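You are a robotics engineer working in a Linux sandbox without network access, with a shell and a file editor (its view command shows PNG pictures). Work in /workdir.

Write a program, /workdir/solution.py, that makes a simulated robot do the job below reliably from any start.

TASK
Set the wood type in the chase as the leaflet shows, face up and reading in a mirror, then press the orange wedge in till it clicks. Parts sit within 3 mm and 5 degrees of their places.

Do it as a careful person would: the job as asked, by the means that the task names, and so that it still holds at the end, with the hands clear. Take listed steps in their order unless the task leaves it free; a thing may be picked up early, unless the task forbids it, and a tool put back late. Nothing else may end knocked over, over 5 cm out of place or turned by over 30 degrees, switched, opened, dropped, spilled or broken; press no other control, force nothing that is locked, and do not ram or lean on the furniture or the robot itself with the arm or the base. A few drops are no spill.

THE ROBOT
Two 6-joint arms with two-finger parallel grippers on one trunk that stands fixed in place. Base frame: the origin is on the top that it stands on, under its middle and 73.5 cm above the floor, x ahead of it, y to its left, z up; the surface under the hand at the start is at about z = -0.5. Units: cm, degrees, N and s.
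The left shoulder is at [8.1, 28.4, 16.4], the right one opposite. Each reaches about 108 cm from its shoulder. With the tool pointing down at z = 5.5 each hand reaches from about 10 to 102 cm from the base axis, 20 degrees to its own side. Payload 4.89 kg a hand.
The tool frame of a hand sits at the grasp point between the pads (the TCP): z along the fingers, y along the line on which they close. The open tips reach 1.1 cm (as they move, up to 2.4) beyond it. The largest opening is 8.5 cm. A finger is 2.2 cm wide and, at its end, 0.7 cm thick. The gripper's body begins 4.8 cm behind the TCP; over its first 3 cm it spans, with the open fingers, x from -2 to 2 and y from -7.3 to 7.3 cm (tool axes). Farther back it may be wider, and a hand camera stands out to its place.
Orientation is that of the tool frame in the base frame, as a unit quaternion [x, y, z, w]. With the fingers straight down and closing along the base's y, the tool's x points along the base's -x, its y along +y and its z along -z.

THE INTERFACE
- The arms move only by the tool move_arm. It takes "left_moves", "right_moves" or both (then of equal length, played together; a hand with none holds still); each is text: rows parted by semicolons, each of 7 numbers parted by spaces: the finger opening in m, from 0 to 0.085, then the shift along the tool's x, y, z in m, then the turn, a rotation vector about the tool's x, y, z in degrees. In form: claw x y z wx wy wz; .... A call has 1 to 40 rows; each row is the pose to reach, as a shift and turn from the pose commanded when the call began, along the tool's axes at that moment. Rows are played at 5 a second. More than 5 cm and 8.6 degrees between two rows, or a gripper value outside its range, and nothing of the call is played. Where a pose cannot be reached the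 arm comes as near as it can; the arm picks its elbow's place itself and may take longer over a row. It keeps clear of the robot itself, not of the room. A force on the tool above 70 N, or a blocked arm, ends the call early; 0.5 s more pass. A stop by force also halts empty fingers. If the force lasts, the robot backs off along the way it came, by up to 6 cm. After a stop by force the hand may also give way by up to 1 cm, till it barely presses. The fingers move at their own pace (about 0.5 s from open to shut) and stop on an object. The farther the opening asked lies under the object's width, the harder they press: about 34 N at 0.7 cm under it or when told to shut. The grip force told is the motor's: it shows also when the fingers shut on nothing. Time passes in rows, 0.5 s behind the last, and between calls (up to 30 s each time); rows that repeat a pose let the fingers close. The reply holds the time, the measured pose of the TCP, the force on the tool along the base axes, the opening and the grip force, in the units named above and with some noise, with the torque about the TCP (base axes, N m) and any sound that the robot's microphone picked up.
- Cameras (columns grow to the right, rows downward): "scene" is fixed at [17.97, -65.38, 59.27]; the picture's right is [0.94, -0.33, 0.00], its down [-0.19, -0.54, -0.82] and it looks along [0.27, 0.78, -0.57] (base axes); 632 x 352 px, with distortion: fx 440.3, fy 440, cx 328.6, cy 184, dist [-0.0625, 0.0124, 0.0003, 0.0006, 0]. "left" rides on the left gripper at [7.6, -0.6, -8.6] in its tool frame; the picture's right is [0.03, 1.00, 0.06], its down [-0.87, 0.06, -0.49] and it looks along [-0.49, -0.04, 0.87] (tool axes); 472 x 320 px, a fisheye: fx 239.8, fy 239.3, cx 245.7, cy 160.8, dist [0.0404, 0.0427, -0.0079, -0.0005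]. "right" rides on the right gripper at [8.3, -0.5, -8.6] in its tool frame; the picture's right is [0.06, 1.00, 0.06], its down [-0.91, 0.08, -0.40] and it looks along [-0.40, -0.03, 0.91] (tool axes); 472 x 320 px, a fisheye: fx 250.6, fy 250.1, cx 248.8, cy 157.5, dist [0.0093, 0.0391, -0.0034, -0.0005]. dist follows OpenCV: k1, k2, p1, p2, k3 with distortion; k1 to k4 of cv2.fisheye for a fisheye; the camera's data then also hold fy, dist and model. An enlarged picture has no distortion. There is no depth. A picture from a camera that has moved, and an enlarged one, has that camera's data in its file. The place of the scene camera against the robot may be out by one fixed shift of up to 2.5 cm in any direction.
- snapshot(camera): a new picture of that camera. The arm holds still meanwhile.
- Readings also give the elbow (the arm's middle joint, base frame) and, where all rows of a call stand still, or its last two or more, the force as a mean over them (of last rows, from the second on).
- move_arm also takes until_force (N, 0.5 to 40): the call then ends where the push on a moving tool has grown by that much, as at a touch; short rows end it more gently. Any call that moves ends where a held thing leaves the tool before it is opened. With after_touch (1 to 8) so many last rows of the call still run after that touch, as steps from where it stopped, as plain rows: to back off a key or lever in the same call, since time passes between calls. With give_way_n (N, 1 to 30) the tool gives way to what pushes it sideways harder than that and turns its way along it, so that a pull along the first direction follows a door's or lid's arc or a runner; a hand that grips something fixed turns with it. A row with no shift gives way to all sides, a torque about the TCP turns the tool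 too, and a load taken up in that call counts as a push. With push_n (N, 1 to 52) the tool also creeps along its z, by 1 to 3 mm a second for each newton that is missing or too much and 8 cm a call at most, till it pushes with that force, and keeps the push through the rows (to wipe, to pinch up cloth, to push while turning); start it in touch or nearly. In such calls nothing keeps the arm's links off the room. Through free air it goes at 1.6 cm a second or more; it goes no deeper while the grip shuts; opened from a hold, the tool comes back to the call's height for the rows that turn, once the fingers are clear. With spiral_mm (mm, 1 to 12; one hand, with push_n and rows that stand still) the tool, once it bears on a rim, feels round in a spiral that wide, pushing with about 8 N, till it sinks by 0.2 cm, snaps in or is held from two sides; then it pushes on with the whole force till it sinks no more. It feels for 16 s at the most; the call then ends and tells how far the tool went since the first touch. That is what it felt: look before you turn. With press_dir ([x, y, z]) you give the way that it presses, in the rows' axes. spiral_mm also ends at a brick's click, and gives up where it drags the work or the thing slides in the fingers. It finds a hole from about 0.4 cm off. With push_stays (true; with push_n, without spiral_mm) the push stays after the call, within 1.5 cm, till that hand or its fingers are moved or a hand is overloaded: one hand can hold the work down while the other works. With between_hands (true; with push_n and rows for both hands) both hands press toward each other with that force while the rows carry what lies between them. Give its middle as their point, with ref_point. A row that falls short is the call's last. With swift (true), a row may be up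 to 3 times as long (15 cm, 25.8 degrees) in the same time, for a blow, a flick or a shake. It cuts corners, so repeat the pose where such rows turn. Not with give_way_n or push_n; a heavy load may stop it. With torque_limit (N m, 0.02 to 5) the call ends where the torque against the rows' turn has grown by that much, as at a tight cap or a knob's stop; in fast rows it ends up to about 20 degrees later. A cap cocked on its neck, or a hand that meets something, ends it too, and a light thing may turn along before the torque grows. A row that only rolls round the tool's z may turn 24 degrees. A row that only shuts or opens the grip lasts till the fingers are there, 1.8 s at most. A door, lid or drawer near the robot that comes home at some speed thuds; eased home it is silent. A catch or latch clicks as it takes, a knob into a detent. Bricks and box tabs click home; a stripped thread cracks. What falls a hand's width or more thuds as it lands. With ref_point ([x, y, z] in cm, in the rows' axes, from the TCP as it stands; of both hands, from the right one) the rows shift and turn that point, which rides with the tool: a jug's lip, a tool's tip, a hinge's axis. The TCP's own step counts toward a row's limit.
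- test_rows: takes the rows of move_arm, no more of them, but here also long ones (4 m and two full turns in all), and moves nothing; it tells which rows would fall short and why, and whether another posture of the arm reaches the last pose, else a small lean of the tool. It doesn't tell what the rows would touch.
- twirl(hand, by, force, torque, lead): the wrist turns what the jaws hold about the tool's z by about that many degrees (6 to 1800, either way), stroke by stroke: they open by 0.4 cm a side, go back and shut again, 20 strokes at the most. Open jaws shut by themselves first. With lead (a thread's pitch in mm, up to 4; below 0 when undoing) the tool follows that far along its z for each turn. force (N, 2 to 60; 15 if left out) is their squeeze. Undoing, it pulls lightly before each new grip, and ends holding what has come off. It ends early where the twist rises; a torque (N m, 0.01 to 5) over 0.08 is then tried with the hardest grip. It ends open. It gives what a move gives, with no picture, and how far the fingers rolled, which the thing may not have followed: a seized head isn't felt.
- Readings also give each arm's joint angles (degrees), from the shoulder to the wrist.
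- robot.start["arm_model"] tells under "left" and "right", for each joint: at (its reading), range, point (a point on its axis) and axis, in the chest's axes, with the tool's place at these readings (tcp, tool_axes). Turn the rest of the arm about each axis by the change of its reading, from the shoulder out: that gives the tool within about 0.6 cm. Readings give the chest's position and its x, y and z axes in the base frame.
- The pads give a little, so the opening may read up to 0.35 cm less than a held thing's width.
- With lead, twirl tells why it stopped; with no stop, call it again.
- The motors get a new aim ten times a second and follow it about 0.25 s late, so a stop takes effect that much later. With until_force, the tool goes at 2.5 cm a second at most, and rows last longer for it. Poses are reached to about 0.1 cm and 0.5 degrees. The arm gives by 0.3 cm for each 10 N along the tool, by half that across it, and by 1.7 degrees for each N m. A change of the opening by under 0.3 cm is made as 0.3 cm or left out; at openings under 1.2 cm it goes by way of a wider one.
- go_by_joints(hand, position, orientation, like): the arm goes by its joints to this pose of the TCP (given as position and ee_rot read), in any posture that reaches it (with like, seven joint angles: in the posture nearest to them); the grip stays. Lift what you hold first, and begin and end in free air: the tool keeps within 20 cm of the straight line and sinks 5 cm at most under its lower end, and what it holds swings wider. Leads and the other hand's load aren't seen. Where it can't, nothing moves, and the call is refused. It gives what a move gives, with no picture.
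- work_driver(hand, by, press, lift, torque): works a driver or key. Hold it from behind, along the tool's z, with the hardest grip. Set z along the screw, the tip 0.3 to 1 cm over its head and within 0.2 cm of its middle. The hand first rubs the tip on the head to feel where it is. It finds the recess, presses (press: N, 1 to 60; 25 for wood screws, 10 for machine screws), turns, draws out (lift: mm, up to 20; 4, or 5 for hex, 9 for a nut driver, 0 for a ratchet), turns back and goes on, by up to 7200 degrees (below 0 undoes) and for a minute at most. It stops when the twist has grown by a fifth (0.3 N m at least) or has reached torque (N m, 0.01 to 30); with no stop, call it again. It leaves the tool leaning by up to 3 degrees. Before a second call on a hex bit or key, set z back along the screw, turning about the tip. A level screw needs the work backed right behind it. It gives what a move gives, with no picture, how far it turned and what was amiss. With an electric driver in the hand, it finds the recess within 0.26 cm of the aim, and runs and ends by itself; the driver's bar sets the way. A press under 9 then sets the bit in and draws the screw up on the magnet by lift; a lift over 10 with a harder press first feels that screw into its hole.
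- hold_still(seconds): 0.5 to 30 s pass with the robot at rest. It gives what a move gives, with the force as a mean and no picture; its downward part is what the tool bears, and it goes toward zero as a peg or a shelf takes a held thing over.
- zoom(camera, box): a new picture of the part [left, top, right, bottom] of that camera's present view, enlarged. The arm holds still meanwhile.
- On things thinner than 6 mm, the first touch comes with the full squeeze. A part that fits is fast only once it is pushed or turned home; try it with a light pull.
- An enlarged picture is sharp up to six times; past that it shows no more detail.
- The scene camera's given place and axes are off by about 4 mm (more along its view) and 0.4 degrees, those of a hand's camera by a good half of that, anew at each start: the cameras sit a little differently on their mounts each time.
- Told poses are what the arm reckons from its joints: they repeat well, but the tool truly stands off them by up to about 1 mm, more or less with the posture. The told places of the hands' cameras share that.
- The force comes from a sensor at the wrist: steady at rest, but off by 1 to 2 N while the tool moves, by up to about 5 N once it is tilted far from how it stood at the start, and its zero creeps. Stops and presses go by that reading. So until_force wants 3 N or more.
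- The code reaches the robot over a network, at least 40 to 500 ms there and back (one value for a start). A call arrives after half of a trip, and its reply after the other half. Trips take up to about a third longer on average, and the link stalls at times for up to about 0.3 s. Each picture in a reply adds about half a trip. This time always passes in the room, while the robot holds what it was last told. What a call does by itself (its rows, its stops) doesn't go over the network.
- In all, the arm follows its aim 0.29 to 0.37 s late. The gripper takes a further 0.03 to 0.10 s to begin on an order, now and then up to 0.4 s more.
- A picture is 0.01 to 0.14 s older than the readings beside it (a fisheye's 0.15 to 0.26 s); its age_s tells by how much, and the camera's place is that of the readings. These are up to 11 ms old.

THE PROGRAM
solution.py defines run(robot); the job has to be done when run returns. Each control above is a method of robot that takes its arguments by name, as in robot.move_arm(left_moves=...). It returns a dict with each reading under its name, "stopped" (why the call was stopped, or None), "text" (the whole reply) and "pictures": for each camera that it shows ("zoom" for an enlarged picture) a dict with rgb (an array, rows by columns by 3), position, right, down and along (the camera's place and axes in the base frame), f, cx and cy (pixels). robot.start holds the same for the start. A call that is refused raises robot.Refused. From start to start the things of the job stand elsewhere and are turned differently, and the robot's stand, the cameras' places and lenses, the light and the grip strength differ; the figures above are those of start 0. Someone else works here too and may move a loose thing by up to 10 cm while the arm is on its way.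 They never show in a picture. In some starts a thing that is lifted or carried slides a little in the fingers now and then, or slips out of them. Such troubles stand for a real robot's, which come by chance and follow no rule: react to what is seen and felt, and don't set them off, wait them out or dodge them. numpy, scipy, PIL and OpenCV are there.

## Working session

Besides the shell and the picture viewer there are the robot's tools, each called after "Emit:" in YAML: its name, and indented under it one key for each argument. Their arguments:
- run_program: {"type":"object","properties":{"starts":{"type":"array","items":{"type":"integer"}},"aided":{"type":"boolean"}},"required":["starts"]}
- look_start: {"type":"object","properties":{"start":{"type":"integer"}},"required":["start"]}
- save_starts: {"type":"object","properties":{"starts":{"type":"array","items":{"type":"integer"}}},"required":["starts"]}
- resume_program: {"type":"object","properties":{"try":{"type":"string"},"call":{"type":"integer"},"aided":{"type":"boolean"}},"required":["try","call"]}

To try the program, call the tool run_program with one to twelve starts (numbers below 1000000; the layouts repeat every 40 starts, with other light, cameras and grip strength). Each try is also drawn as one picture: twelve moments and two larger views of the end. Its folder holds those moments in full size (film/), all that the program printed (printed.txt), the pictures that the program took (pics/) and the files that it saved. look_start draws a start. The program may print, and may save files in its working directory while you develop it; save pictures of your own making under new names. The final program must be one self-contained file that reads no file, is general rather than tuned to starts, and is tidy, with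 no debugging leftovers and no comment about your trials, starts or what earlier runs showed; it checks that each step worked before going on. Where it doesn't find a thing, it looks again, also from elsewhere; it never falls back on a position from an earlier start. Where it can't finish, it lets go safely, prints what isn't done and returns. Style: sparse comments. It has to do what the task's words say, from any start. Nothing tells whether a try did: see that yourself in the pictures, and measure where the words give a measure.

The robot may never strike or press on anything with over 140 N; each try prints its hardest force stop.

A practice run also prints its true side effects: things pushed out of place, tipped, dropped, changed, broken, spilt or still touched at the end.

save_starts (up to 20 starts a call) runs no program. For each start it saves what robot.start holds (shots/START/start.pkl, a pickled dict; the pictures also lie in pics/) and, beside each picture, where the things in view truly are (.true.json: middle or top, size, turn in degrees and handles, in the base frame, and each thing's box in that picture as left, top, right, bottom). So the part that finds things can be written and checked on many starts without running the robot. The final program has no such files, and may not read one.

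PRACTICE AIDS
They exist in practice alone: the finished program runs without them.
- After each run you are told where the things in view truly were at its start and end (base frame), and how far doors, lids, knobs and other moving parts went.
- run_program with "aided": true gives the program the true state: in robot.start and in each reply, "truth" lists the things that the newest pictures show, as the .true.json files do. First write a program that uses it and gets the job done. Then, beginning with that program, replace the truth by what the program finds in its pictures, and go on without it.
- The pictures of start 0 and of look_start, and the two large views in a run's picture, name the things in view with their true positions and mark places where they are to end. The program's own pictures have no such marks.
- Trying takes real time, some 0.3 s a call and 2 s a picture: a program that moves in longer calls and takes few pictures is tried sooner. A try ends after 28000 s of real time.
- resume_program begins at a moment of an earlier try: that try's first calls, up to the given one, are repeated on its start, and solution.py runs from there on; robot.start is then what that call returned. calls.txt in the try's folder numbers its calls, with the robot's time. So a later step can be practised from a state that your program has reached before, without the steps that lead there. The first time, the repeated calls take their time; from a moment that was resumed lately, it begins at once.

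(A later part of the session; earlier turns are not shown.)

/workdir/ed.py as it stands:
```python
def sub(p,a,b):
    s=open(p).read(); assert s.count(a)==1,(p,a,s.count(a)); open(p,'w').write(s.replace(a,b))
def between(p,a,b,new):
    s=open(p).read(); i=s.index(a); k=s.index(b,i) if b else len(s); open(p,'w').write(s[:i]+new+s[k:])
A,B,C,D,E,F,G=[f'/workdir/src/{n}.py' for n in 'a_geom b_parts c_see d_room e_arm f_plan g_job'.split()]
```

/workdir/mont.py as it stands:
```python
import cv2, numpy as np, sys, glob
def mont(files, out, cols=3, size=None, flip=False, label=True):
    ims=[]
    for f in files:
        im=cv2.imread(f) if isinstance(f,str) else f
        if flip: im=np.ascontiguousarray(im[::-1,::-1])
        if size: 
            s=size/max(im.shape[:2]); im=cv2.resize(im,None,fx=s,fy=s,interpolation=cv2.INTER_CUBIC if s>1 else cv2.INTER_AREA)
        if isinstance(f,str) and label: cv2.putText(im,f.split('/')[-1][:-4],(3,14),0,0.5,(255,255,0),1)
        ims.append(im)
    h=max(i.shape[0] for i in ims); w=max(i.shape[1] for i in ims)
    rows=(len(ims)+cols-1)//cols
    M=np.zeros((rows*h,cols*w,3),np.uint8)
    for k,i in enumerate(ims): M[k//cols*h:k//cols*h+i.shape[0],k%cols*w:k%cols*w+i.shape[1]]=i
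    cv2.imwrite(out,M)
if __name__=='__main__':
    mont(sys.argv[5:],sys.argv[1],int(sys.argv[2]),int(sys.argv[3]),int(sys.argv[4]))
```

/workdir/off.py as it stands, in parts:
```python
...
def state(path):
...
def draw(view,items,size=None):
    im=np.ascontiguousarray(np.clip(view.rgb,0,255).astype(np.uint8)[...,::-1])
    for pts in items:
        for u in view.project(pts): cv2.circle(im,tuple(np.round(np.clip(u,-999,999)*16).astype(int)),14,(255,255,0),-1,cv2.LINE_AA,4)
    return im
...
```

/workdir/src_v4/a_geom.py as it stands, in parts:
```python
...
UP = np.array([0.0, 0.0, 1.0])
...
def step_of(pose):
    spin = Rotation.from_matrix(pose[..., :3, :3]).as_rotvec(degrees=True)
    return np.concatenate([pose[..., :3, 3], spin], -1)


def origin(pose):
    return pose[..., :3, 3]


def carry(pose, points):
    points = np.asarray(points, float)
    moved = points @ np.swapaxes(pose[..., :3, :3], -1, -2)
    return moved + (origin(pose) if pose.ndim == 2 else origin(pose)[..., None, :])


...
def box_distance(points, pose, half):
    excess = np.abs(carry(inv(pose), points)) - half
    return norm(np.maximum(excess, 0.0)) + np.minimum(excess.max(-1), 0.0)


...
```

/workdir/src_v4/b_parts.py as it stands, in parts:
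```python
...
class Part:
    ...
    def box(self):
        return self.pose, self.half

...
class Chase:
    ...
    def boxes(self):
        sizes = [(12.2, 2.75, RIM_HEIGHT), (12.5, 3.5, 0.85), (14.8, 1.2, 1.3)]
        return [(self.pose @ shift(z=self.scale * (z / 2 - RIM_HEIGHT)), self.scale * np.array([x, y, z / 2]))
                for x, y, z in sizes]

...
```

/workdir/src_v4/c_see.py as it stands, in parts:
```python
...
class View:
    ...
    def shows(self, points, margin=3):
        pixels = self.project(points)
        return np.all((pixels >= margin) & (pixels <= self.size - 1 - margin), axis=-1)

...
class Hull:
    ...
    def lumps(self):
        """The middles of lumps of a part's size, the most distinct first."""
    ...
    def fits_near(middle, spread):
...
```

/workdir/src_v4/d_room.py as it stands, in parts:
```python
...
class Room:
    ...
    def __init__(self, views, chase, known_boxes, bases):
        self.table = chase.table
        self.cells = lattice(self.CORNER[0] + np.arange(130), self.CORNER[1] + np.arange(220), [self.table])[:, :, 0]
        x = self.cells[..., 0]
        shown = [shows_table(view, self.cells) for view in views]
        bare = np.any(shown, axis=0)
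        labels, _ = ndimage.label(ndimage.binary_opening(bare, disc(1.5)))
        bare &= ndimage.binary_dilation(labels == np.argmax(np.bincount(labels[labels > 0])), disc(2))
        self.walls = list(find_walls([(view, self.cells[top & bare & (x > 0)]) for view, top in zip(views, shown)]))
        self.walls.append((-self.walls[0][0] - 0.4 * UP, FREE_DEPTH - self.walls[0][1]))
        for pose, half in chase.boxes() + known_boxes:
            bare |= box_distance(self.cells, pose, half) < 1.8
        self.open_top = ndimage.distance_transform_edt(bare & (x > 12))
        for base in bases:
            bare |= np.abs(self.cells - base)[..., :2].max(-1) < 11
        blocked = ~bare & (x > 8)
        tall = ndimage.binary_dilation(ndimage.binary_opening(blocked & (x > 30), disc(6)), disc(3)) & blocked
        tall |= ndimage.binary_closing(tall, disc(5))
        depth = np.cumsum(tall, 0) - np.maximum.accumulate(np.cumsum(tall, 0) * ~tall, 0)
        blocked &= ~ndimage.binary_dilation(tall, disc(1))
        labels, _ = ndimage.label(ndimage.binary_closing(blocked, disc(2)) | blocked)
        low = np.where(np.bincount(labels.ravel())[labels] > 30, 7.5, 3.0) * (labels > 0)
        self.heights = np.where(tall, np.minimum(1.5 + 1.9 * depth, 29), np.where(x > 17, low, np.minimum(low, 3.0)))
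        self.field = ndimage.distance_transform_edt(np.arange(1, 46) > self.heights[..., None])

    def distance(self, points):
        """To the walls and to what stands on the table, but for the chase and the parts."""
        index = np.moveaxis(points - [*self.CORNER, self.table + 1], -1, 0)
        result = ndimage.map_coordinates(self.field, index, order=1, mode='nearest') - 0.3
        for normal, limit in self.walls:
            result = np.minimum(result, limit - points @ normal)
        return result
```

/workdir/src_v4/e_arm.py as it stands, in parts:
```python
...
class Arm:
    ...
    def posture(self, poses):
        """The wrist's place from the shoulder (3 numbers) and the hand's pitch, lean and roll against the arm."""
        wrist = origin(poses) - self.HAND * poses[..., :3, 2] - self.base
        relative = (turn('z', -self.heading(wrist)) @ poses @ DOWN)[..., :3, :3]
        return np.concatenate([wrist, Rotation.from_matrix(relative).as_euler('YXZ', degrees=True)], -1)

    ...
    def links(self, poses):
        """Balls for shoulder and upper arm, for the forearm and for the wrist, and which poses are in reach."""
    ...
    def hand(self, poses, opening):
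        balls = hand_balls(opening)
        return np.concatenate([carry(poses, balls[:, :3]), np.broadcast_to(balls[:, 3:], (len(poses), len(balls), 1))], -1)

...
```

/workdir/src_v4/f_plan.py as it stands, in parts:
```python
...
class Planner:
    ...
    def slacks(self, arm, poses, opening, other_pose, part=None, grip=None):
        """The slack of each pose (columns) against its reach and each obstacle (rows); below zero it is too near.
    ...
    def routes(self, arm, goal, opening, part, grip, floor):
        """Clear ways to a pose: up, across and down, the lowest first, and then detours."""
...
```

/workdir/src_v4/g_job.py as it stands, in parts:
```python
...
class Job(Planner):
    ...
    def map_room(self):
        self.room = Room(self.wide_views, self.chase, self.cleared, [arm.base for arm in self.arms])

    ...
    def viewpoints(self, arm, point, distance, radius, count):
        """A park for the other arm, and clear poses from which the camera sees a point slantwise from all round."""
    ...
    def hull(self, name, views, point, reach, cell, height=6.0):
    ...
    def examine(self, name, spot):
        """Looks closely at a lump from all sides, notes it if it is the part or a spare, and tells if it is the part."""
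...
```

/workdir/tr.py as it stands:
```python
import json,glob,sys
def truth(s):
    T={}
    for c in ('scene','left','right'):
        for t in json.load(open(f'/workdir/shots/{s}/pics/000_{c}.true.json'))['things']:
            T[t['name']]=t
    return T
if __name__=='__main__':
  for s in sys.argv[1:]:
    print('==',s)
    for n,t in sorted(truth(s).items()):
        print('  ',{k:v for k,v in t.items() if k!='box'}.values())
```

```bash
cd /workdir && cat src/c_see.py | sed -n '/^def likeness/,$p'
```

```text
def likeness(view, chase, point):
    """How much (0 to 1) each pixel has a part's colour: redder than the table, yellower than the chase, not dark grey."""
    bright, red, yellow = view.hues
    off_chase = np.ones_like(red)
    for pose, half in chase.boxes():
        corners = np.clip(view.project(carry(pose, CUBE * half)), -9999, 9999).astype(np.int32)
        cv2.fillConvexPoly(off_chase, cv2.convexHull(corners), 0.0)
    share = np.clip((red - 0.08) / 0.08, 0, 1) * np.clip((yellow + 0.3 - 0.3 * red) / 0.15, off_chase, 1)
    share *= (bright > -0.6) | (view.logs() @ [1, 0, -1] > 0.3)
    share = cv2.morphologyEx(share, cv2.MORPH_OPEN, disc(2))
    holes, _ = ndimage.label(cv2.morphologyEx(share, cv2.MORPH_CLOSE, disc(0.2 * view.resolution(point))) < 0.5)
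    share[(np.bincount(holes.ravel())[holes] < 4.5 * view.resolution(point) ** 2) & (holes > 0) & (bright > -1.3)] = 1.0
    return cv2.morphologyEx(share, cv2.MORPH_CLOSE, disc(0.45 * view.resolution(point)))


class Hull:
    """The space between two corners where the pictures agree on a part's colour and nothing known stands."""

    def __init__(self, views, chase, low, high, cell, is_free):
        self.low, self.cell = np.array(low), cell
        self.points = lattice(*(np.arange(a, b, cell) for a, b in zip(low, high)))
        points = self.points.reshape(-1, 3)
        total, count = np.zeros(len(points)), np.zeros(len(points))
        for view in views:
            seen = np.flatnonzero(view.shows(points))
            seen = seen[view.sees(points[seen])]
            if len(seen):
                total[seen] += sample(likeness(view, chase, points[seen].mean(0)), view.project(points[seen]))
                count[seen] += 1
        values = (total / (count + 0.1)) ** 2
        values[values > 0.01] *= is_free(points[values > 0.01])
        self.values = values.reshape(self.points.shape[:3])

    def lumps(self):
        """The middles of lumps of a part's size, the most distinct first."""
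        def blurred(size):
            return ndimage.uniform_filter(self.values, 2 * int(size / self.cell / 2) + 1, mode='constant')

        core = blurred(1.9)
        merit = core - 1.5 * blurred(5.5)
        peaks = (core > 0.15) & (merit > 0.1) & (merit == ndimage.maximum_filter(merit, int(4.0 / self.cell)))
        return self.points[peaks][np.argsort(-merit[peaks])]

    def holds(self, part, poses):
        """How much of the part lies inside, at each of these poses."""
        points = carry(poses, CUBE * (part.half - 0.15))
        return ndimage.map_coordinates(self.values, np.moveaxis(points - self.low, -1, 0) / self.cell, order=1).mean(-1)


def find_pose(views, part, hull, reader, screens):
    """Fits a part that may lie any way round in the hull. Returns how well edges and letter match, the pose and a score."""
    def merit(poses, tolerance):
        edges = np.mean([edge_support(view, part, poses, frame_edges, tolerance) for view in views], axis=0)
        return edges + hull.holds(part, poses)

    def letter_score(pose):
        matches = [reader.match(view, part, pose) for view in views] if part.name in GLYPHS else []
        return max([match for match in matches if match is not None], default=0.4)

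    def fits_near(middle, spread):
        poses = frame(middle + random.normal(0, spread, (60000, 3)), Rotation.random(60000, random).as_matrix())
        poses = poses[np.argsort(-hull.holds(part, poses))[:4000]]
        for tolerance, kept in ((0.25, 300), (0.18, 100), (0.12, 40)):
            poses = np.repeat(poses[np.argsort(-merit(poses, tolerance))[:kept]], 12, axis=0)
            poses = poses @ nudge(tolerance * random.normal(0, [0.4, 0.4, 0.4, 18, 18, 18], (len(poses), 6)))
        poses = poses[np.argsort(-merit(poses, 0.1))]
        for _ in range(3):
            for guess in poses[0] @ same_box if len(poses) else []:
                pose, support = fit_part(views, part, guess[None], [0.2] * 3 + [5] * 3, screens)
                yield support + letter_score(pose), pose, support * min(1.0, 0.4 + hull.holds(part, pose))
            poses = poses[np.abs(poses[:, :3, :3].swapaxes(1, 2) @ poses[:1, :3, :3]).max(1).min(1) < 0.98]

    lumps = hull.lumps()
    if not len(lumps):
        return 0.0, None, 0.0
    random = np.random.default_rng(0)
    frame_edges = (edge_model(part.name)[3][:, 0] == 1) & (np.arange(len(edge_model(part.name)[0])) % 3 == 1)
    quarter_turns = Rotation.create_group('O').as_matrix()
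    same_box = frame(rotation=quarter_turns[np.abs(np.abs(quarter_turns) @ part.half - part.half).max(1) < 0.2])
    best = max(fits_near(lumps[0], 0.3), key=lambda entry: entry[0])
    for spread in (0.3, 0.5):
        if 0.28 < best[2] < 0.7:
            best = max(best, *fits_near(origin(best[1]), spread), key=lambda entry: entry[0])
    return best


def spot_chase(view):
    """A score and a rough pose for the chase in a wide picture: a pale rim round a red floor."""
    cell, rims, guesses = 0.35, {}, []
    for scale in (0.92, 0.97, 1.02, 1.08):
        x, y = np.abs(np.moveaxis(lattice(around(12.6, cell / scale), around(3.2, cell / scale)), -1, 0))
        outside = np.maximum(x - SLOT_LENGTH / 2, y - SLOT_WIDTH / 2)
        rims[scale] = np.clip((RAIL / 2 - np.abs(outside - RAIL / 2)) / cell + 0.5, 0, 1).astype(np.float32)
    for angle in range(0, 180, 2):
        plane = shift(35, 20, RIM_HEIGHT - 0.5) @ turn('z', angle)
        points = carry(plane, lattice(around(70, cell), around(45, cell), [0.0])[:, :, 0])
        colours = sample(view.rgb, view.project(points)) * view.shows(points)[..., None]
        pale = (colours[..., 1] + 8) / (colours[..., 0] + 8) + np.log(colours[..., 1] + 8) / 4
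        for scale, rim in rims.items():
            score = cv2.matchTemplate(pale.astype(np.float32), rim, cv2.TM_CCOEFF_NORMED)
            row, column = np.unravel_index(np.argmax(score), score.shape)
            middle = points[row + rim.shape[0] // 2, column + rim.shape[1] // 2]
            guesses.append((float(score[row, column]), frame(middle) @ turn('z', angle)))
    return max(guesses, key=lambda guess: guess[0])


def find_ends(pose, view):
    """The chase whose slot ends where the pale rim first crosses the x axis of this pose."""
    along = np.multiply.outer([1, -1], np.arange(7.0, 14.0, 0.05))
    strips = carry(pose, lattice(along.ravel(), around(0.6, 0.2), [0.0]).reshape(*along.shape, -1, 3))
    colours = sample(view.rgb, view.project(strips)).mean(2) + 8
    pale = np.maximum.accumulate(np.minimum(colours[..., 1] / colours[..., 0], 0.9), axis=1)
    ends = along[[0, 1], 3 + np.argmax(pale[:, 6:] - pale[:, :-6], axis=1)]
    return Chase(pose @ shift(ends.mean()), (ends[0] - ends[1]) / SLOT_LENGTH)


def fit_chase(chase, views, reaches, priors, mounts=None):
    """Refines the chase (x, y, z, turn, scale) and, if given, how each camera sits on its hand."""
    points, directions = chase.outline()
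    inward = np.cross(UP, directions)
    sides = sorted({view.side for view in views}) if mounts is not None else []

    def unpack(values):
        moved = Chase(chase.pose @ shift(*values[:3]) @ turn('z', values[3]), chase.scale + values[4])
        return moved, {side: nudge(values[6 + 6 * k:12 + 6 * k]) for k, side in enumerate(sides)}

    def arrange(values):
        moved, corrections = unpack(values)
        items = []
        for view, keep in zip(views, in_view):
            bloom = values[5] / view.resolution(origin(chase.pose))
            placed = carry(moved.pose, moved.scale * points[keep] + bloom * inward[keep])
            items.append((view.mount(corrections[view.side]) if sides else view, placed,
                          directions[keep] @ moved.pose[:3, :3].T))
        return items

    guessed = carry(chase.pose, chase.scale * points)
    in_view = [view.shows(guessed, 12) & view.sees(guessed) for view in views]
    if min(keep.sum() for keep in in_view) < 4:
        return chase, 0.0
    values, support = fit(arrange, [*priors, 1.0, *MOUNT_PLAY * len(sides)], reaches, RIM_TINT)
    moved, corrections = unpack(values)
    if sides:
        mounts.update(corrections)
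    return moved, support


def arrow_evidence(chase, view):
    """Positive where the yellow arrow lies on the rail at the +x end, negative at the other."""
    def yellowness(sign):
        shaft = lattice(np.linspace(8.7, 10.2, 8), -SLOT_WIDTH / 2 - np.array([0.45, 0.55, 0.65]), [0.0])[:, :, 0]
        spots = [carry(chase.pose, chase.scale * shaft * [sign, sign * rail, 1]) for rail in (1, -1)]
        if not view.shows(np.array(spots)).all():
            return 0.0
        arrow, plain = (sample(view.rgb, view.project(spot)) @ [0.5, 0.5, -1] for spot in spots)
        return max(0.0, np.median(arrow.max(1)) - np.median(plain.max(1)))

    return yellowness(1) - yellowness(-1)
```

```bash
cd /workdir && cat > t60.py <<'E'
from off import *
ims=[]
for f in ('32_search','33_examine','34_examine','35_examine'):
    j,s=state(f'runs/029_start38/{f}.pkl'); r=j.room
    arm=j.arms[0]
    a,park,poses=j.viewpoints(arm,s['spot'],*((21.0,5.0,4) if 'ex' in f else (32,13,3)))
    print(f,s['spot'])
    for p in poses: print(origin(p),p[:3,2],p[:3,0],j.slacks(arm,p[None],8.5,park)[6:8,0])
    ims+=[draw(v,[]) for v in s['views']]
for y in range(4,30): print('%3d'%y,' '.join('%2d'%r.heights[x+30,y+100] for x in range(44,72)))
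mont(ims,'/tmp/a.png',5,280)
E
python t60.py
```

```text
32_search [47.28 29.36  0.94]
[50.68 35.66 20.47] [ 0.  0. -1.] [0.5  0.87 0.  ] [ 6.73 60.89]
[40.12 29.15 20.47] [ 0.  0. -1.] [-1.  0.  0.] [17.3  60.89]
[51.04 23.26 20.47] [ 0.  0. -1.] [ 0.5  -0.87  0.  ] [ 5.21 60.89]
33_examine [39.08 17.16  4.05]
[42.89 19.6  12.2 ] [ 0.  0. -1.] [0.87 0.5  0.  ] [ 8.4  36.08]
[35.07 19.23 12.2 ] [ 0.  0. -1.] [-0.87  0.5   0.  ] [ 8.84 36.08]
[39.29 12.64 12.2 ] [ 0.  0. -1.] [-0. -1.  0.] [ 5.94 36.08]
[43.1  15.08 12.2 ] [ 0.  0. -1.] [ 0.87 -0.5   0.  ] [ 5.08 36.08]
34_examine [59.08 17.16  0.05]
[56.3  16.31  8.91] [ 0.49  0.49 -0.72] [0.31 0.67 0.67] [ 0.93 22.73]
[55.28 14.72  8.2 ] [ 0.  0. -1.] [-0.87 -0.5   0.  ] [ 0.57 24.08]
[59.29 12.64  8.2 ] [ 0.  0. -1.] [-0. -1.  0.] [ 0.81 24.08]
35_examine [59.08 16.76  0.05]
[56.3  15.91  8.91] [ 0.49  0.49 -0.72] [0.31 0.67 0.67] [ 1.04 22.73]
[55.28 14.32  8.2 ] [ 0.  0. -1.] [-0.87 -0.5   0.  ] [ 0.84 24.08]
[59.29 12.24  8.2 ] [ 0.  0. -1.] [-0. -1.  0.] [ 1.16 24.08]
  4  7  7  7  0  0  0  0  0  0  0  0  0  0  0  0  0  0  0  0  0  0  0  0  0  0  0  0  0
  5  7  7  7  0  0  0  0  0  0  0  0  0  0  0  0  0  0  0  0  0  0  0  0  0  0  0  0  0
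  6  7  7  7  0  0  0  0  0  0  0  0  0  0  0  0  0  0  0  0  0  0  0  0  0  0  0  0  0
  7  7  7  7  0  0  0  0  0  0  0  0  0  0  0  0  0  0  0  0  0  0  0  0  0  0  0  0  0
  8  0  0  0  0  0  0  0  0  0  0  0  0  0  0  0  0  0  0  0  0  0  0  0  0  0  0  0  0
  9  0  0  0  0  0  0  0  0  0  0  0  0  0  0  0  0  0  0  0  0  0  0  0  0  0  0  0  0
 10  0  0  0  0  0  0  0  0  0  0  0  0  0  0  0  0  0  0  0  0  0  0  0  0  0  0  0  0
 11  0  0  0  0  0  0  0  0  0  0  0  0  0  0  0  0  0  0  0  0  0  0  0  0  0  0  0  0
 12  0  0  0  0  0  0  0  0  0  0  0  0  0  0  0  0  0  0  0  0  0  0  0  0  0  0  0  0
 13  0  0  0  0  0  0  0  0  0  0  0  0  0  0  0  0  0  0  0  0  0  0  0  0  0  0  0  0
 14  0  0  0  0  0  0  0  0  0  0  0  0  0  0  0  0  0  0  0  0  0  0  0  0  0  0  0  0
 15  0  0  0  0  0  0  0  0  0  0  0  0  0  0  0  0  0  0  0  0  0  0  0  0  0  0  0  0
 16  0  0  0  0  0  0  0  0  0  0  0  0  0  0  0  0  0  0  0  0  0  0  0  0  0  3  5  7
 17  0  0  0  0  0  0  0  0  0  0  0  0  0  0  0  0  0  0  0  3  5  7  9 11 12 14 16 18
 18  0  0  0  0  0  0  0  0  0  0  0  0  0  0  3  5  7  9 11 12 14 16 18 20 22 24 26 28
 19  0  0  0  0  0  0  0  0  0  0  3  5  7  9 11 12 14 16 18 20 22 24 26 28 29 29 29 29
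 20  0  0  0  0  0  0  0  0  3  5  7  9 11 12 14 16 18 20 22 24 26 28 29 29 29 29 29 29
 21  0  0  0  0  0  0  0  0  3  5  7  9 11 12 14 16 18 20 22 24 26 28 29 29 29 29 29 29
 22  0  0  0  0  0  0  0  0  0  3  5  7  9 11 12 14 16 18 20 22 24 26 28 29 29 29 29 29
 23  0  0  0  0  0  0  0  0  0  3  5  7  9 11 12 14 16 18 20 22 24 26 28 29 29 29 29 29
 24  0  0  0  0  0  0  0  0  0  3  5  7  9 11 12 14 16 18 20 22 24 26 28 29 29 29 29 29
 25  0  0  0  0  0  0  0  0  0  3  5  7  9 11 12 14 16 18 20 22 24 26 28 29 29 29 29 29
 26  0  0  0  0  0  0  0  0  0  3  5  7  9 11 12 14 16 18 20 22 24 26 28 29 29 29 29 29
 27  0  0  0  0  0  0  0  0  0  0  3  5  7  9 11 12 14 16 18 20 22 24 26 28 29 29 29 29
 28  0  0  0  0  0  0  0  0  0  0  3  5  7  9 11 12 14 16 18 20 22 24 26 28 29 29 29 29
 29  0  0  0  0  0  0  0  0  0  0  3  5  7  9 11 12 14 16 18 20 22 24 26 28 29 29 29 29
```

View /tmp/a.png

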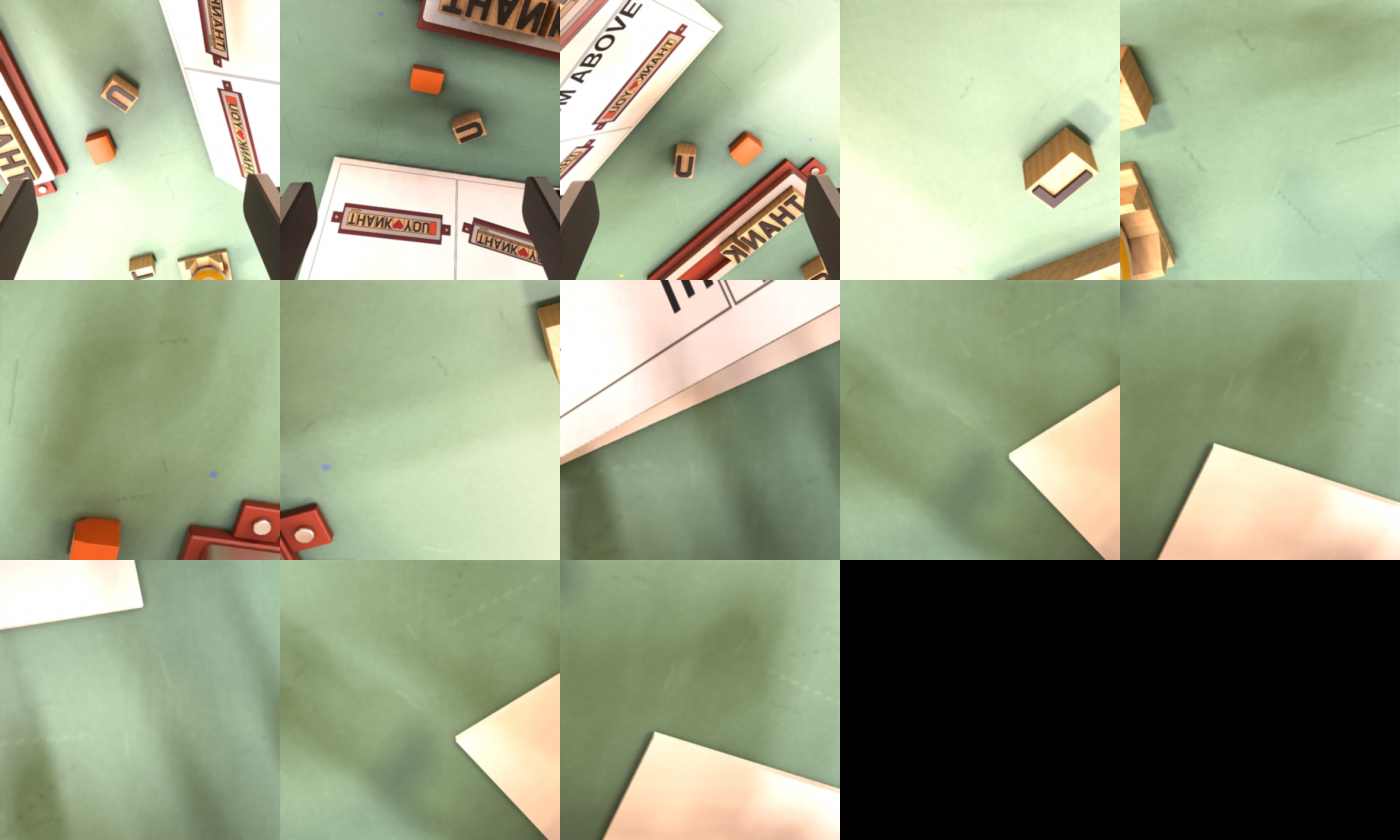

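```bash
cd /workdir && cat > t60.py <<'E'
from off import *
ims=[]
for f in ('32_search','34_examine','35_examine'):
    j,s=state(f'runs/029_start38/{f}.pkl'); r=j.room
    edge=(r.heights>0)&~ndimage.binary_erosion(r.heights>0)
    ims+=[draw(v,[r.cells[edge][v.shows(r.cells[edge])]]) for v in s['views']]
mont(ims,'/tmp/a.png',3,400)
j,s=state(f'runs/029_start38/33_examine.pkl'); arm=j.arms[0]; r=j.room
a,park,poses=j.viewpoints(arm,np.array([59.08,17.16,0.05]),21.0,5.0,4)
for p in poses:
    rows=next(j.routes(arm,p,8.5,None,None,-np.inf))
    print('route',len(rows))
    for q in rows[::2]:
        (u,f,w),ok=arm.links(q[None]); h=arm.hand(q[None],8.5)
        b=np.concatenate([f,w,h],1)[0]; d=r.distance(b[:,:3])-b[:,3]; k=d.argmin()
        print(origin(q),arm.posture(q)[3:],k,b[k],'%.2f'%d[k])
    arm.aim=p
E
python t60.py
```

```text
route 58
[43.18 15.16 12.21] [ -0.07   0.26 161.62] 18 [41.02 11.02 11.44  0.38] 5.51
[43.32 15.3  12.13] [  0.01   0.52 146.8 ] 18 [40.18 11.85 11.34  0.38] 5.94
[43.46 15.44 12.04] [  0.08   0.79 131.98] 18 [39.55 12.9  11.25  0.38] 6.64
[43.6  15.57 11.96] [  0.16   1.05 117.16] 18 [39.17 14.12 11.17  0.38] 7.53
[43.74 15.71 11.88] [  0.23   1.32 102.34] 23 [48.4  16.02 11.15  0.38] 7.64
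[43.88 15.85 11.79] [ 0.31  1.58 87.52] 27 [47.88 13.47 10.99  0.38] 7.69
[44.01 15.99 11.71] [ 0.38  1.85 72.7 ] 27 [47.28 12.67 10.87  0.38] 6.90
[44.15 16.13 11.63] [ 0.46  2.11 57.88] 27 [46.46 12.1  10.74  0.38] 6.29
[44.29 16.27 11.54] [ 0.53  2.38 43.07] 27 [45.49 11.79 10.61  0.38] 5.95
[44.43 16.4  11.46] [ 0.61  2.64 28.25] 27 [44.44 11.78 10.49  0.38] 5.66
[44.56 16.54 11.38] [ 0.69  2.91 13.44] 27 [43.39 12.07 10.39  0.38] 5.46
[44.7  16.68 11.3 ] [ 0.76  3.17 -1.38] 23 [43.92 12.13 10.28  0.38] 5.56
[44.84 16.82 11.21] [  0.84   3.44 -16.19] 23 [42.91 12.62 10.19  0.38] 5.62
[44.97 16.96 11.13] [  0.91   3.7  -31.  ] 14 [48.97 19.42 10.56  0.38] 5.91
[45.11 17.1  11.05] [  0.99   3.97 -45.81] 14 [49.59 18.46 10.41  0.38] 5.46
[45.24 17.23 10.96] [  1.06   4.23 -60.62] 20 [50.18 18.14 12.38  1.1 ] 5.16
[45.38 17.37 10.88] [  1.14   4.5  -75.43] 18 [50.02 17.97 10.2   0.38] 5.12
[45.51 17.51 10.8 ] [  1.21   4.76 -90.24] 18 [50.14 16.92 10.02  0.38] 5.41
[45.65 17.65 10.71] [   1.29    5.03 -105.05] 18 [49.96 15.91  9.83  0.38] 6.05
[45.78 17.78 10.63] [   1.36    5.29 -119.86] 35 [51.69 22.27 21.34  2.6 ] 6.56
[45.92 17.92 10.55] [   1.44    5.56 -134.66] 35 [53.02 20.67 21.11  2.6 ] 5.17
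[46.05 18.06 10.47] [   1.52    5.82 -149.47] 35 [53.89 18.82 20.84  2.6 ] 4.41
[46.18 18.2  10.38] [   1.59    6.09 -164.28] 35 [54.23 16.85 20.54  2.6 ] 4.56
[47.16 18.3  10.24] [   0.06    9.6  -157.57] 35 [54.7  17.18 20.8   2.6 ] 4.17
[49.16 18.32  9.96] [  -2.92   16.47 -144.46] 35 [55.36 17.66 21.4   2.6 ] 3.68
[51.15 18.1   9.68] [  -5.83   23.15 -131.71] 35 [55.59 17.86 21.93  2.6 ] 3.61
[53.04 17.68  9.42] [  -8.65   29.64 -119.32] 18 [56.72 14.81  8.68  0.38] 3.62
[54.77 17.07  9.16] [ -11.39   35.96 -107.26] 27 [52.07 20.95  8.97  0.38] 2.39
[56.29 16.31  8.91] [-14.07  42.13 -95.49] 27 [53.16 19.76  8.08  0.38] 1.23
route 24
[55.4  16.91  9.25] [-13.27  38.97 -89.28] 25 [51.81 19.38  7.59  0.38] 2.15
[53.57 17.96  9.91] [-11.68  32.78 -77.09] 18 [58.14 17.84 11.12  0.38] 0.84
[51.72 18.82 10.55] [-10.14  26.74 -65.22] 18 [56.19 19.79 11.75  0.38] 0.58
[49.9  19.5  11.18] [ -8.64  20.85 -53.64] 14 [54.55 20.03 11.85  0.38] 1.68
[48.15 19.99 11.8 ] [ -7.17  15.1  -42.33] 14 [52.57 21.6  12.28  0.38] 3.51
[46.53 20.33 12.4 ] [ -5.73   9.47 -31.27] 14 [50.48 22.91 12.54  0.38] 5.70
[45.06 20.53 12.99] [ -4.32   3.96 -20.43] 14 [48.33 23.93 12.7   0.38] 7.91
[44.4  20.58 13.28] [ -3.63   1.24 -15.09] 14 [47.26 24.31 12.75  0.38] 8.98
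[47.16 19.08 11.99] [-2.71  0.93  0.19] 14 [49.   23.39 11.36  0.38] 6.60
[49.88 17.6  10.72] [-1.8   0.62 15.31] 14 [50.6  22.22 10.01  0.38] 4.32
[52.59 16.15  9.46] [-0.9   0.31 30.32] 14 [52.13 20.8   8.71  0.38] 2.26
[55.27 14.72  8.21] [ 0.    0.   45.23] 14 [53.67 19.1   7.46  0.38] 0.87
route 13
[55.27 14.72  8.21] [ 0.    0.   45.23] 14 [53.67 19.1   7.46  0.38] 0.87
[55.72 14.49  8.21] [ 0.    0.   52.01] 37 [58.93 16.88 18.71  2.3 ] 1.05
[56.61 14.03  8.21] [ 0.    0.   65.55] 37 [59.19 17.09 18.71  2.3 ] 0.76
[57.51 13.57  8.21] [ 0.    0.   79.09] 37 [59.3  17.14 18.71  2.3 ] 0.67
[58.4  13.11  8.21] [ 0.    0.   92.62] 37 [59.32 17.   18.71  2.3 ] 0.78
[59.29 12.64  8.21] [  0.     0.   106.15] 37 [59.29 16.64 18.71  2.3 ] 1.11
[59.29 12.64  8.21] [  0.     0.   106.15] 37 [59.29 16.64 18.71  2.3 ] 1.11
```

View /tmp/a.png

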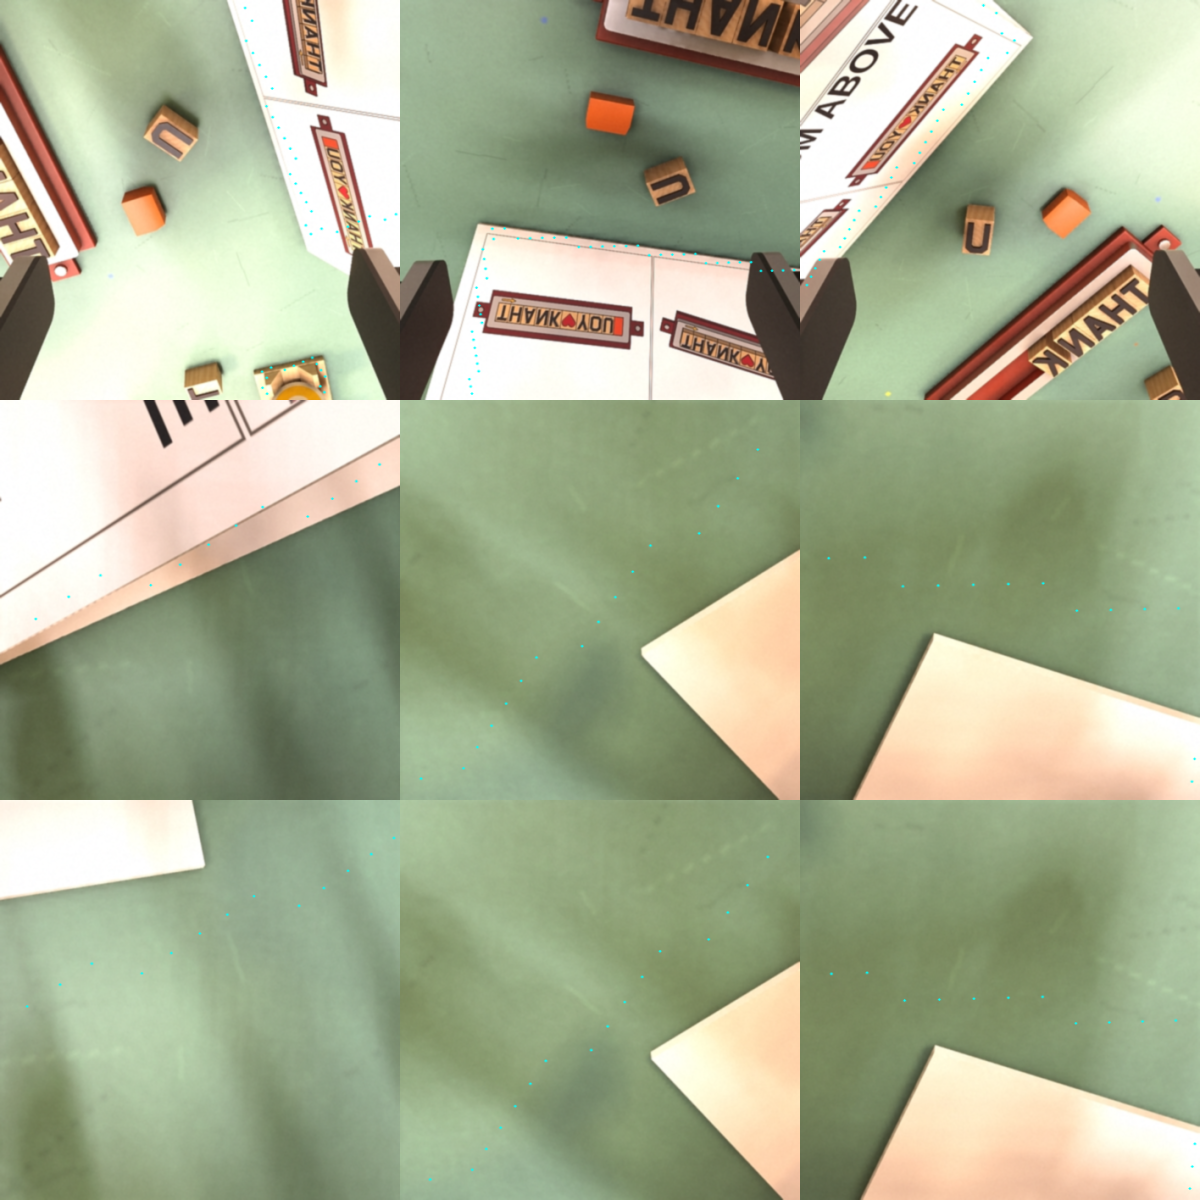

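```bash
cd /workdir && cat t51.py t47.py t48.py; ls stock | wc -l; ls exam | wc -l; ls exam | head -3; cat > t61.py <<'E'
from off import *
for f in sorted(glob.glob('runs/029_start3[48]/*examine.pkl')):
    j,s=state(f)
    if box_distance(s['spot'],*j.chase.boxes()[0])>1.5: continue
    h=j.hull(s['name'],s['views'],s['spot'],4.0,0.2)
    I=inv(j.chase.pose)
    print(f[5:],s['name'],carry(I,s['spot']),'lumps',[carry(I,l).round(1).tolist() for l in h.lumps()],'fit',None if s['pose'] is None else step_of(I@s['pose']))
E
python t61.py
```

```text
from off import *
for f in sorted(glob.glob('stock/*.pkl'),key=lambda f:int(f[6:-4]))[int(sys.argv[1])::2]:
    j,s=state(f); j.wide_views=[v for v in s['views'] if v.fisheye is not None]; j.cleared=[p.box() for p in j.parts.values()]; j.map_room(); j.choose_setter(); out=[]
    for n in LINE:
        if n not in j.parts: continue
        p=j.parts[n]; j.failed=[]
        try:
            arm,park,grip,place=j.plan(p)
            if place is not None or j.daring: out.append(f"{n}:{arm.side[0]}{np.degrees(np.arccos(min(1,-(p.pose@grip.tool)[2,2]))):.0f}"+'!'*int(j.daring))
        except Trouble: out.append(n+':FAIL')
        p.pose=j.chase.seat(p); p.seated=True
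    print(f[6:-4],j.setter.side[0],*out)
from off import *
out={}
for f in sorted(glob.glob('exam/*examine.pkl'))[int(sys.argv[2])::2]:
    if ('028_start38' in f and int(f.split('_')[2])>30) or ('027_start26' in f and int(f.split('_')[2])>32) or ('025_start31' in f and 8<int(f.split('_')[2])<22): continue
    j,s=state(f); V=s['views']; name=s['name']
    if name=='wedge' and '027' not in f: continue
    h=j.hull(name,V,s['spot'],4.0,0.2); p=Part(name,j.chase.scale)
    m,p.pose,sc=find_pose(V,p,h,j.reader,j.obstacles(None)); out[f]=(name,m,sc,p.pose)
pickle.dump(out,open(f'/tmp/{sys.argv[1]}{sys.argv[2]}.pkl','wb'))
from off import *
L=lambda t:{**pickle.load(open(f'/tmp/{t}0.pkl','rb')),**pickle.load(open(f'/tmp/{t}1.pkl','rb'))}
a,b=L(sys.argv[1]),L(sys.argv[2]); print(len(a),sum(x[2]>.55 for x in a.values()),sum(x[2]>.55 for x in b.values()))
for f in sorted(a):
    x,y=a[f],b[f]
    if max(x[2],y[2])>0.45 and (min(x[2],y[2])<0.6 or not alike(x[3],y[3],0.15,3)): print(f[5:-12],x[0],'%.2f %.2f -> %.2f %.2f'%(x[1],x[2],y[1],y[2]),step_of(inv(x[3])@y[3]) if min(x[2],y[2]) else '')
40
352
024_start11_02_examine.pkl
024_start11_03_examine.pkl
024_start11_04_examine.pkl
029_start34/04_examine.pkl T [ 7.96 -0.33  0.13] lumps [[7.2, -0.1, 0.0]] fit [  7.57  -0.14   0.32  50.55 -51.7   79.08]
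029_start34/06_examine.pkl H [6.02 0.22 0.13] lumps [[5.8, -0.2, 0.0], [8.8, 0.2, 2.0]] fit [ 5.94  0.01  0.11 -0.33 -0.47 -0.02]
029_start34/11_examine.pkl K [0.06 0.54 0.13] lumps [[0.3, 0.3, 0.0], [3.2, 0.1, 2.0]] fit [  0.23   0.13   0.61 -10.9   -0.18  -0.13]
029_start34/13_examine.pkl heart [-2.28  0.67  0.13] lumps [[-1.1, -0.6, 0.0]] fit [-2.01 -0.    0.12  0.68 -0.61  0.11]
029_start38/09_examine.pkl N [ 3.52  0.46 -0.09] lumps [[6.9, 0.0, 2.2], [1.3, -0.7, -0.2], [3.5, -0.4, -0.2]] fit [   5.69   -0.06    1.31 -103.69  101.51   39.22]
029_start38/15_examine.pkl N [ 2.19  0.3  -0.09] lumps [[5.5, 0.1, 2.2], [3.4, -0.6, -0.2], [-0.6, -0.8, -0.2]] fit [  4.41   0.08   1.29 -77.44 100.21   4.25]
029_start38/18_examine.pkl N [ 1.26 -0.55 -0.09] lumps [[3.5, 0.6, -0.2], [-1.7, -1.2, 3.2], [4.6, -0.6, 2.4], [-2.3, 1.7, 0.8]] fit [ 2.73  0.03  0.14  0.63 -0.5  -0.05]
029_start38/21_examine.pkl K [ 1.11  0.41 -0.09] lumps [[4.7, -1.0, 2.2], [1.3, 0.6, -0.2], [-1.8, -0.5, 2.6]] fit [   2.92   -0.61    2.51 -129.28 -124.54  -11.02]
029_start38/26_examine.pkl K [ 0.93  0.42 -0.09] lumps [[4.4, -0.4, 2.2], [1.1, 0.7, -0.2], [-2.0, -0.1, 2.2]] fit [   2.75   -0.7     2.16 -118.    -97.74  -73.74]
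029_start38/37_examine.pkl K [-0.69 -0.14  1.11] lumps [[1.2, 0.5, -0.2], [2.6, -0.2, 2.2], [-3.7, -0.4, 2.2]] fit [ 0.36 -0.02  0.14  0.34 -0.43  0.13]
029_start38/41_examine.pkl U [-9.86  0.48 -0.09] lumps [[-6.4, -0.2, 2.2], [-8.6, 0.6, -0.2], [-12.1, -3.3, 3.2], [-7.4, 4.1, 3.2]] fit [-9.29 -0.01  0.33 -2.43 -2.14  0.09]
029_start38/46_examine.pkl U [-9.35  0.5  -0.09] lumps [[-5.9, -0.3, 2.2], [-10.0, 0.6, -0.2], [-11.6, -3.3, 3.2], [-6.9, 4.1, 3.2]] fit [-9.3   0.    0.14  0.4  -0.2  -0.18]
```

```bash
cd /workdir && for d in runs/029_*; do for f in $d/*examine.pkl; do cp $f exam/$(basename $d)_$(basename $f); done; done; df -h . | tail -1
(python t47.py old 0 & python t47.py old 1; wait) 2>&1 | tail -3
```

```text
/dev/vda        252G  5.1G   77G   7% /
```

```bash
cd /workdir && python - <<'E'
from ed import *
sub(C,"""    lumps = hull.lumps()
    if not len(lumps):
        return 0.0, None, 0.0
    random""","""    random""")
sub(C,"""    best = max(fits_near(lumps[0], 0.3), key=lambda entry: entry[0])
""","""    best = 0.0, None, 0.0
    for lump, spread in zip(hull.lumps(), (0.3, 0.5)):
        if best[2] < 0.7:
            best = max(best, *fits_near(lump, spread), key=lambda entry: entry[0])
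""")
sub(D,"""        depth = np.cumsum(tall, 0) - np.maximum.accumulate(np.cumsum(tall, 0) * ~tall, 0)
""","""        ahead = self.cells @ self.walls[0][0]
        depth = ahead - ndimage.minimum_filter(np.where(tall, ahead, np.inf), (33, 15))
""")
sub(D,"np.minimum(1.5 + 1.9 * depth, 29)","np.minimum(2.6 + 1.9 * depth, 29)")
E
(python t47.py new 0 & python t47.py new 1; wait) 2>&1 | tail -3; python t48.py old new
```

```text
146 73 81
028_start38_15 heart 0.89 0.32 -> 0.85 0.45 [  0.14  -0.11   0.07 123.02 122.98   3.44]
028_start38_25 heart 0.82 0.42 -> 1.82 0.89 [  -3.52   -1.86    1.31 -132.82   -3.15    4.74]
028_start3_25 O 0.94 0.54 -> 0.93 0.53 [ -0.     0.05   0.01  -0.09   0.64 179.59]
029_start38_09 N 0.86 0.46 -> 1.66 0.84 [   0.68    2.99    0.9  -100.94 -103.42   39.72]
029_start38_11 N 0.84 0.44 -> 1.81 0.89 [   0.94    1.7     1.13  108.17 -105.48  -39.02]
029_start38_15 N 0.81 0.41 -> 1.72 0.90 [  -0.36    0.29    0.53 -117.88  111.61  -17.41]
029_start38_21 K 0.77 0.37 -> 1.77 0.90 [  0.58   1.96   0.88 -47.21 143.58 -65.45]
029_start38_26 K 0.77 0.37 -> 1.75 0.88 [   0.26   -2.76    0.64 -112.2   -59.22   31.71]
029_start38_41 U 0.92 0.31 -> 1.80 0.88 [-0.06  0.17 -0.62 24.55 -6.01 -3.74]
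029_start38_46 U 1.02 0.37 -> 1.79 0.86 [-0.1  -0.15 -0.62  3.81 -5.74  1.76]
```

```bash
cd /workdir && cat > t62.py <<'E'
from off import *
ims=[]
for f in sorted(glob.glob('stock/*.pkl'),key=lambda f:int(f[6:-4]))[::2]:
    j,s=state(f); j.wide_views=[v for v in s['views'] if v.fisheye is not None]; j.cleared=[p.box() for p in j.parts.values()]; j.map_room()
    H=j.room.heights; im=cv2.applyColorMap((H*8.5).astype(np.uint8),cv2.COLORMAP_JET)
    im[j.room.distance(j.room.cells+40*UP)<0]//=3
    for p in j.parts.values(): im[int(round(p.pose[0,3]))+30,int(round(p.pose[1,3]))+100]=255
    im=cv2.resize(im[30:125,50:205][::-1,::-1],None,fx=2,fy=2,interpolation=0); cv2.putText(im,f[6:-4],(3,14),0,0.5,(255,255,255)); ims.append(im)
mont(ims,'/tmp/a.png',4)
E
python t62.py
```

```text
(no output)
```

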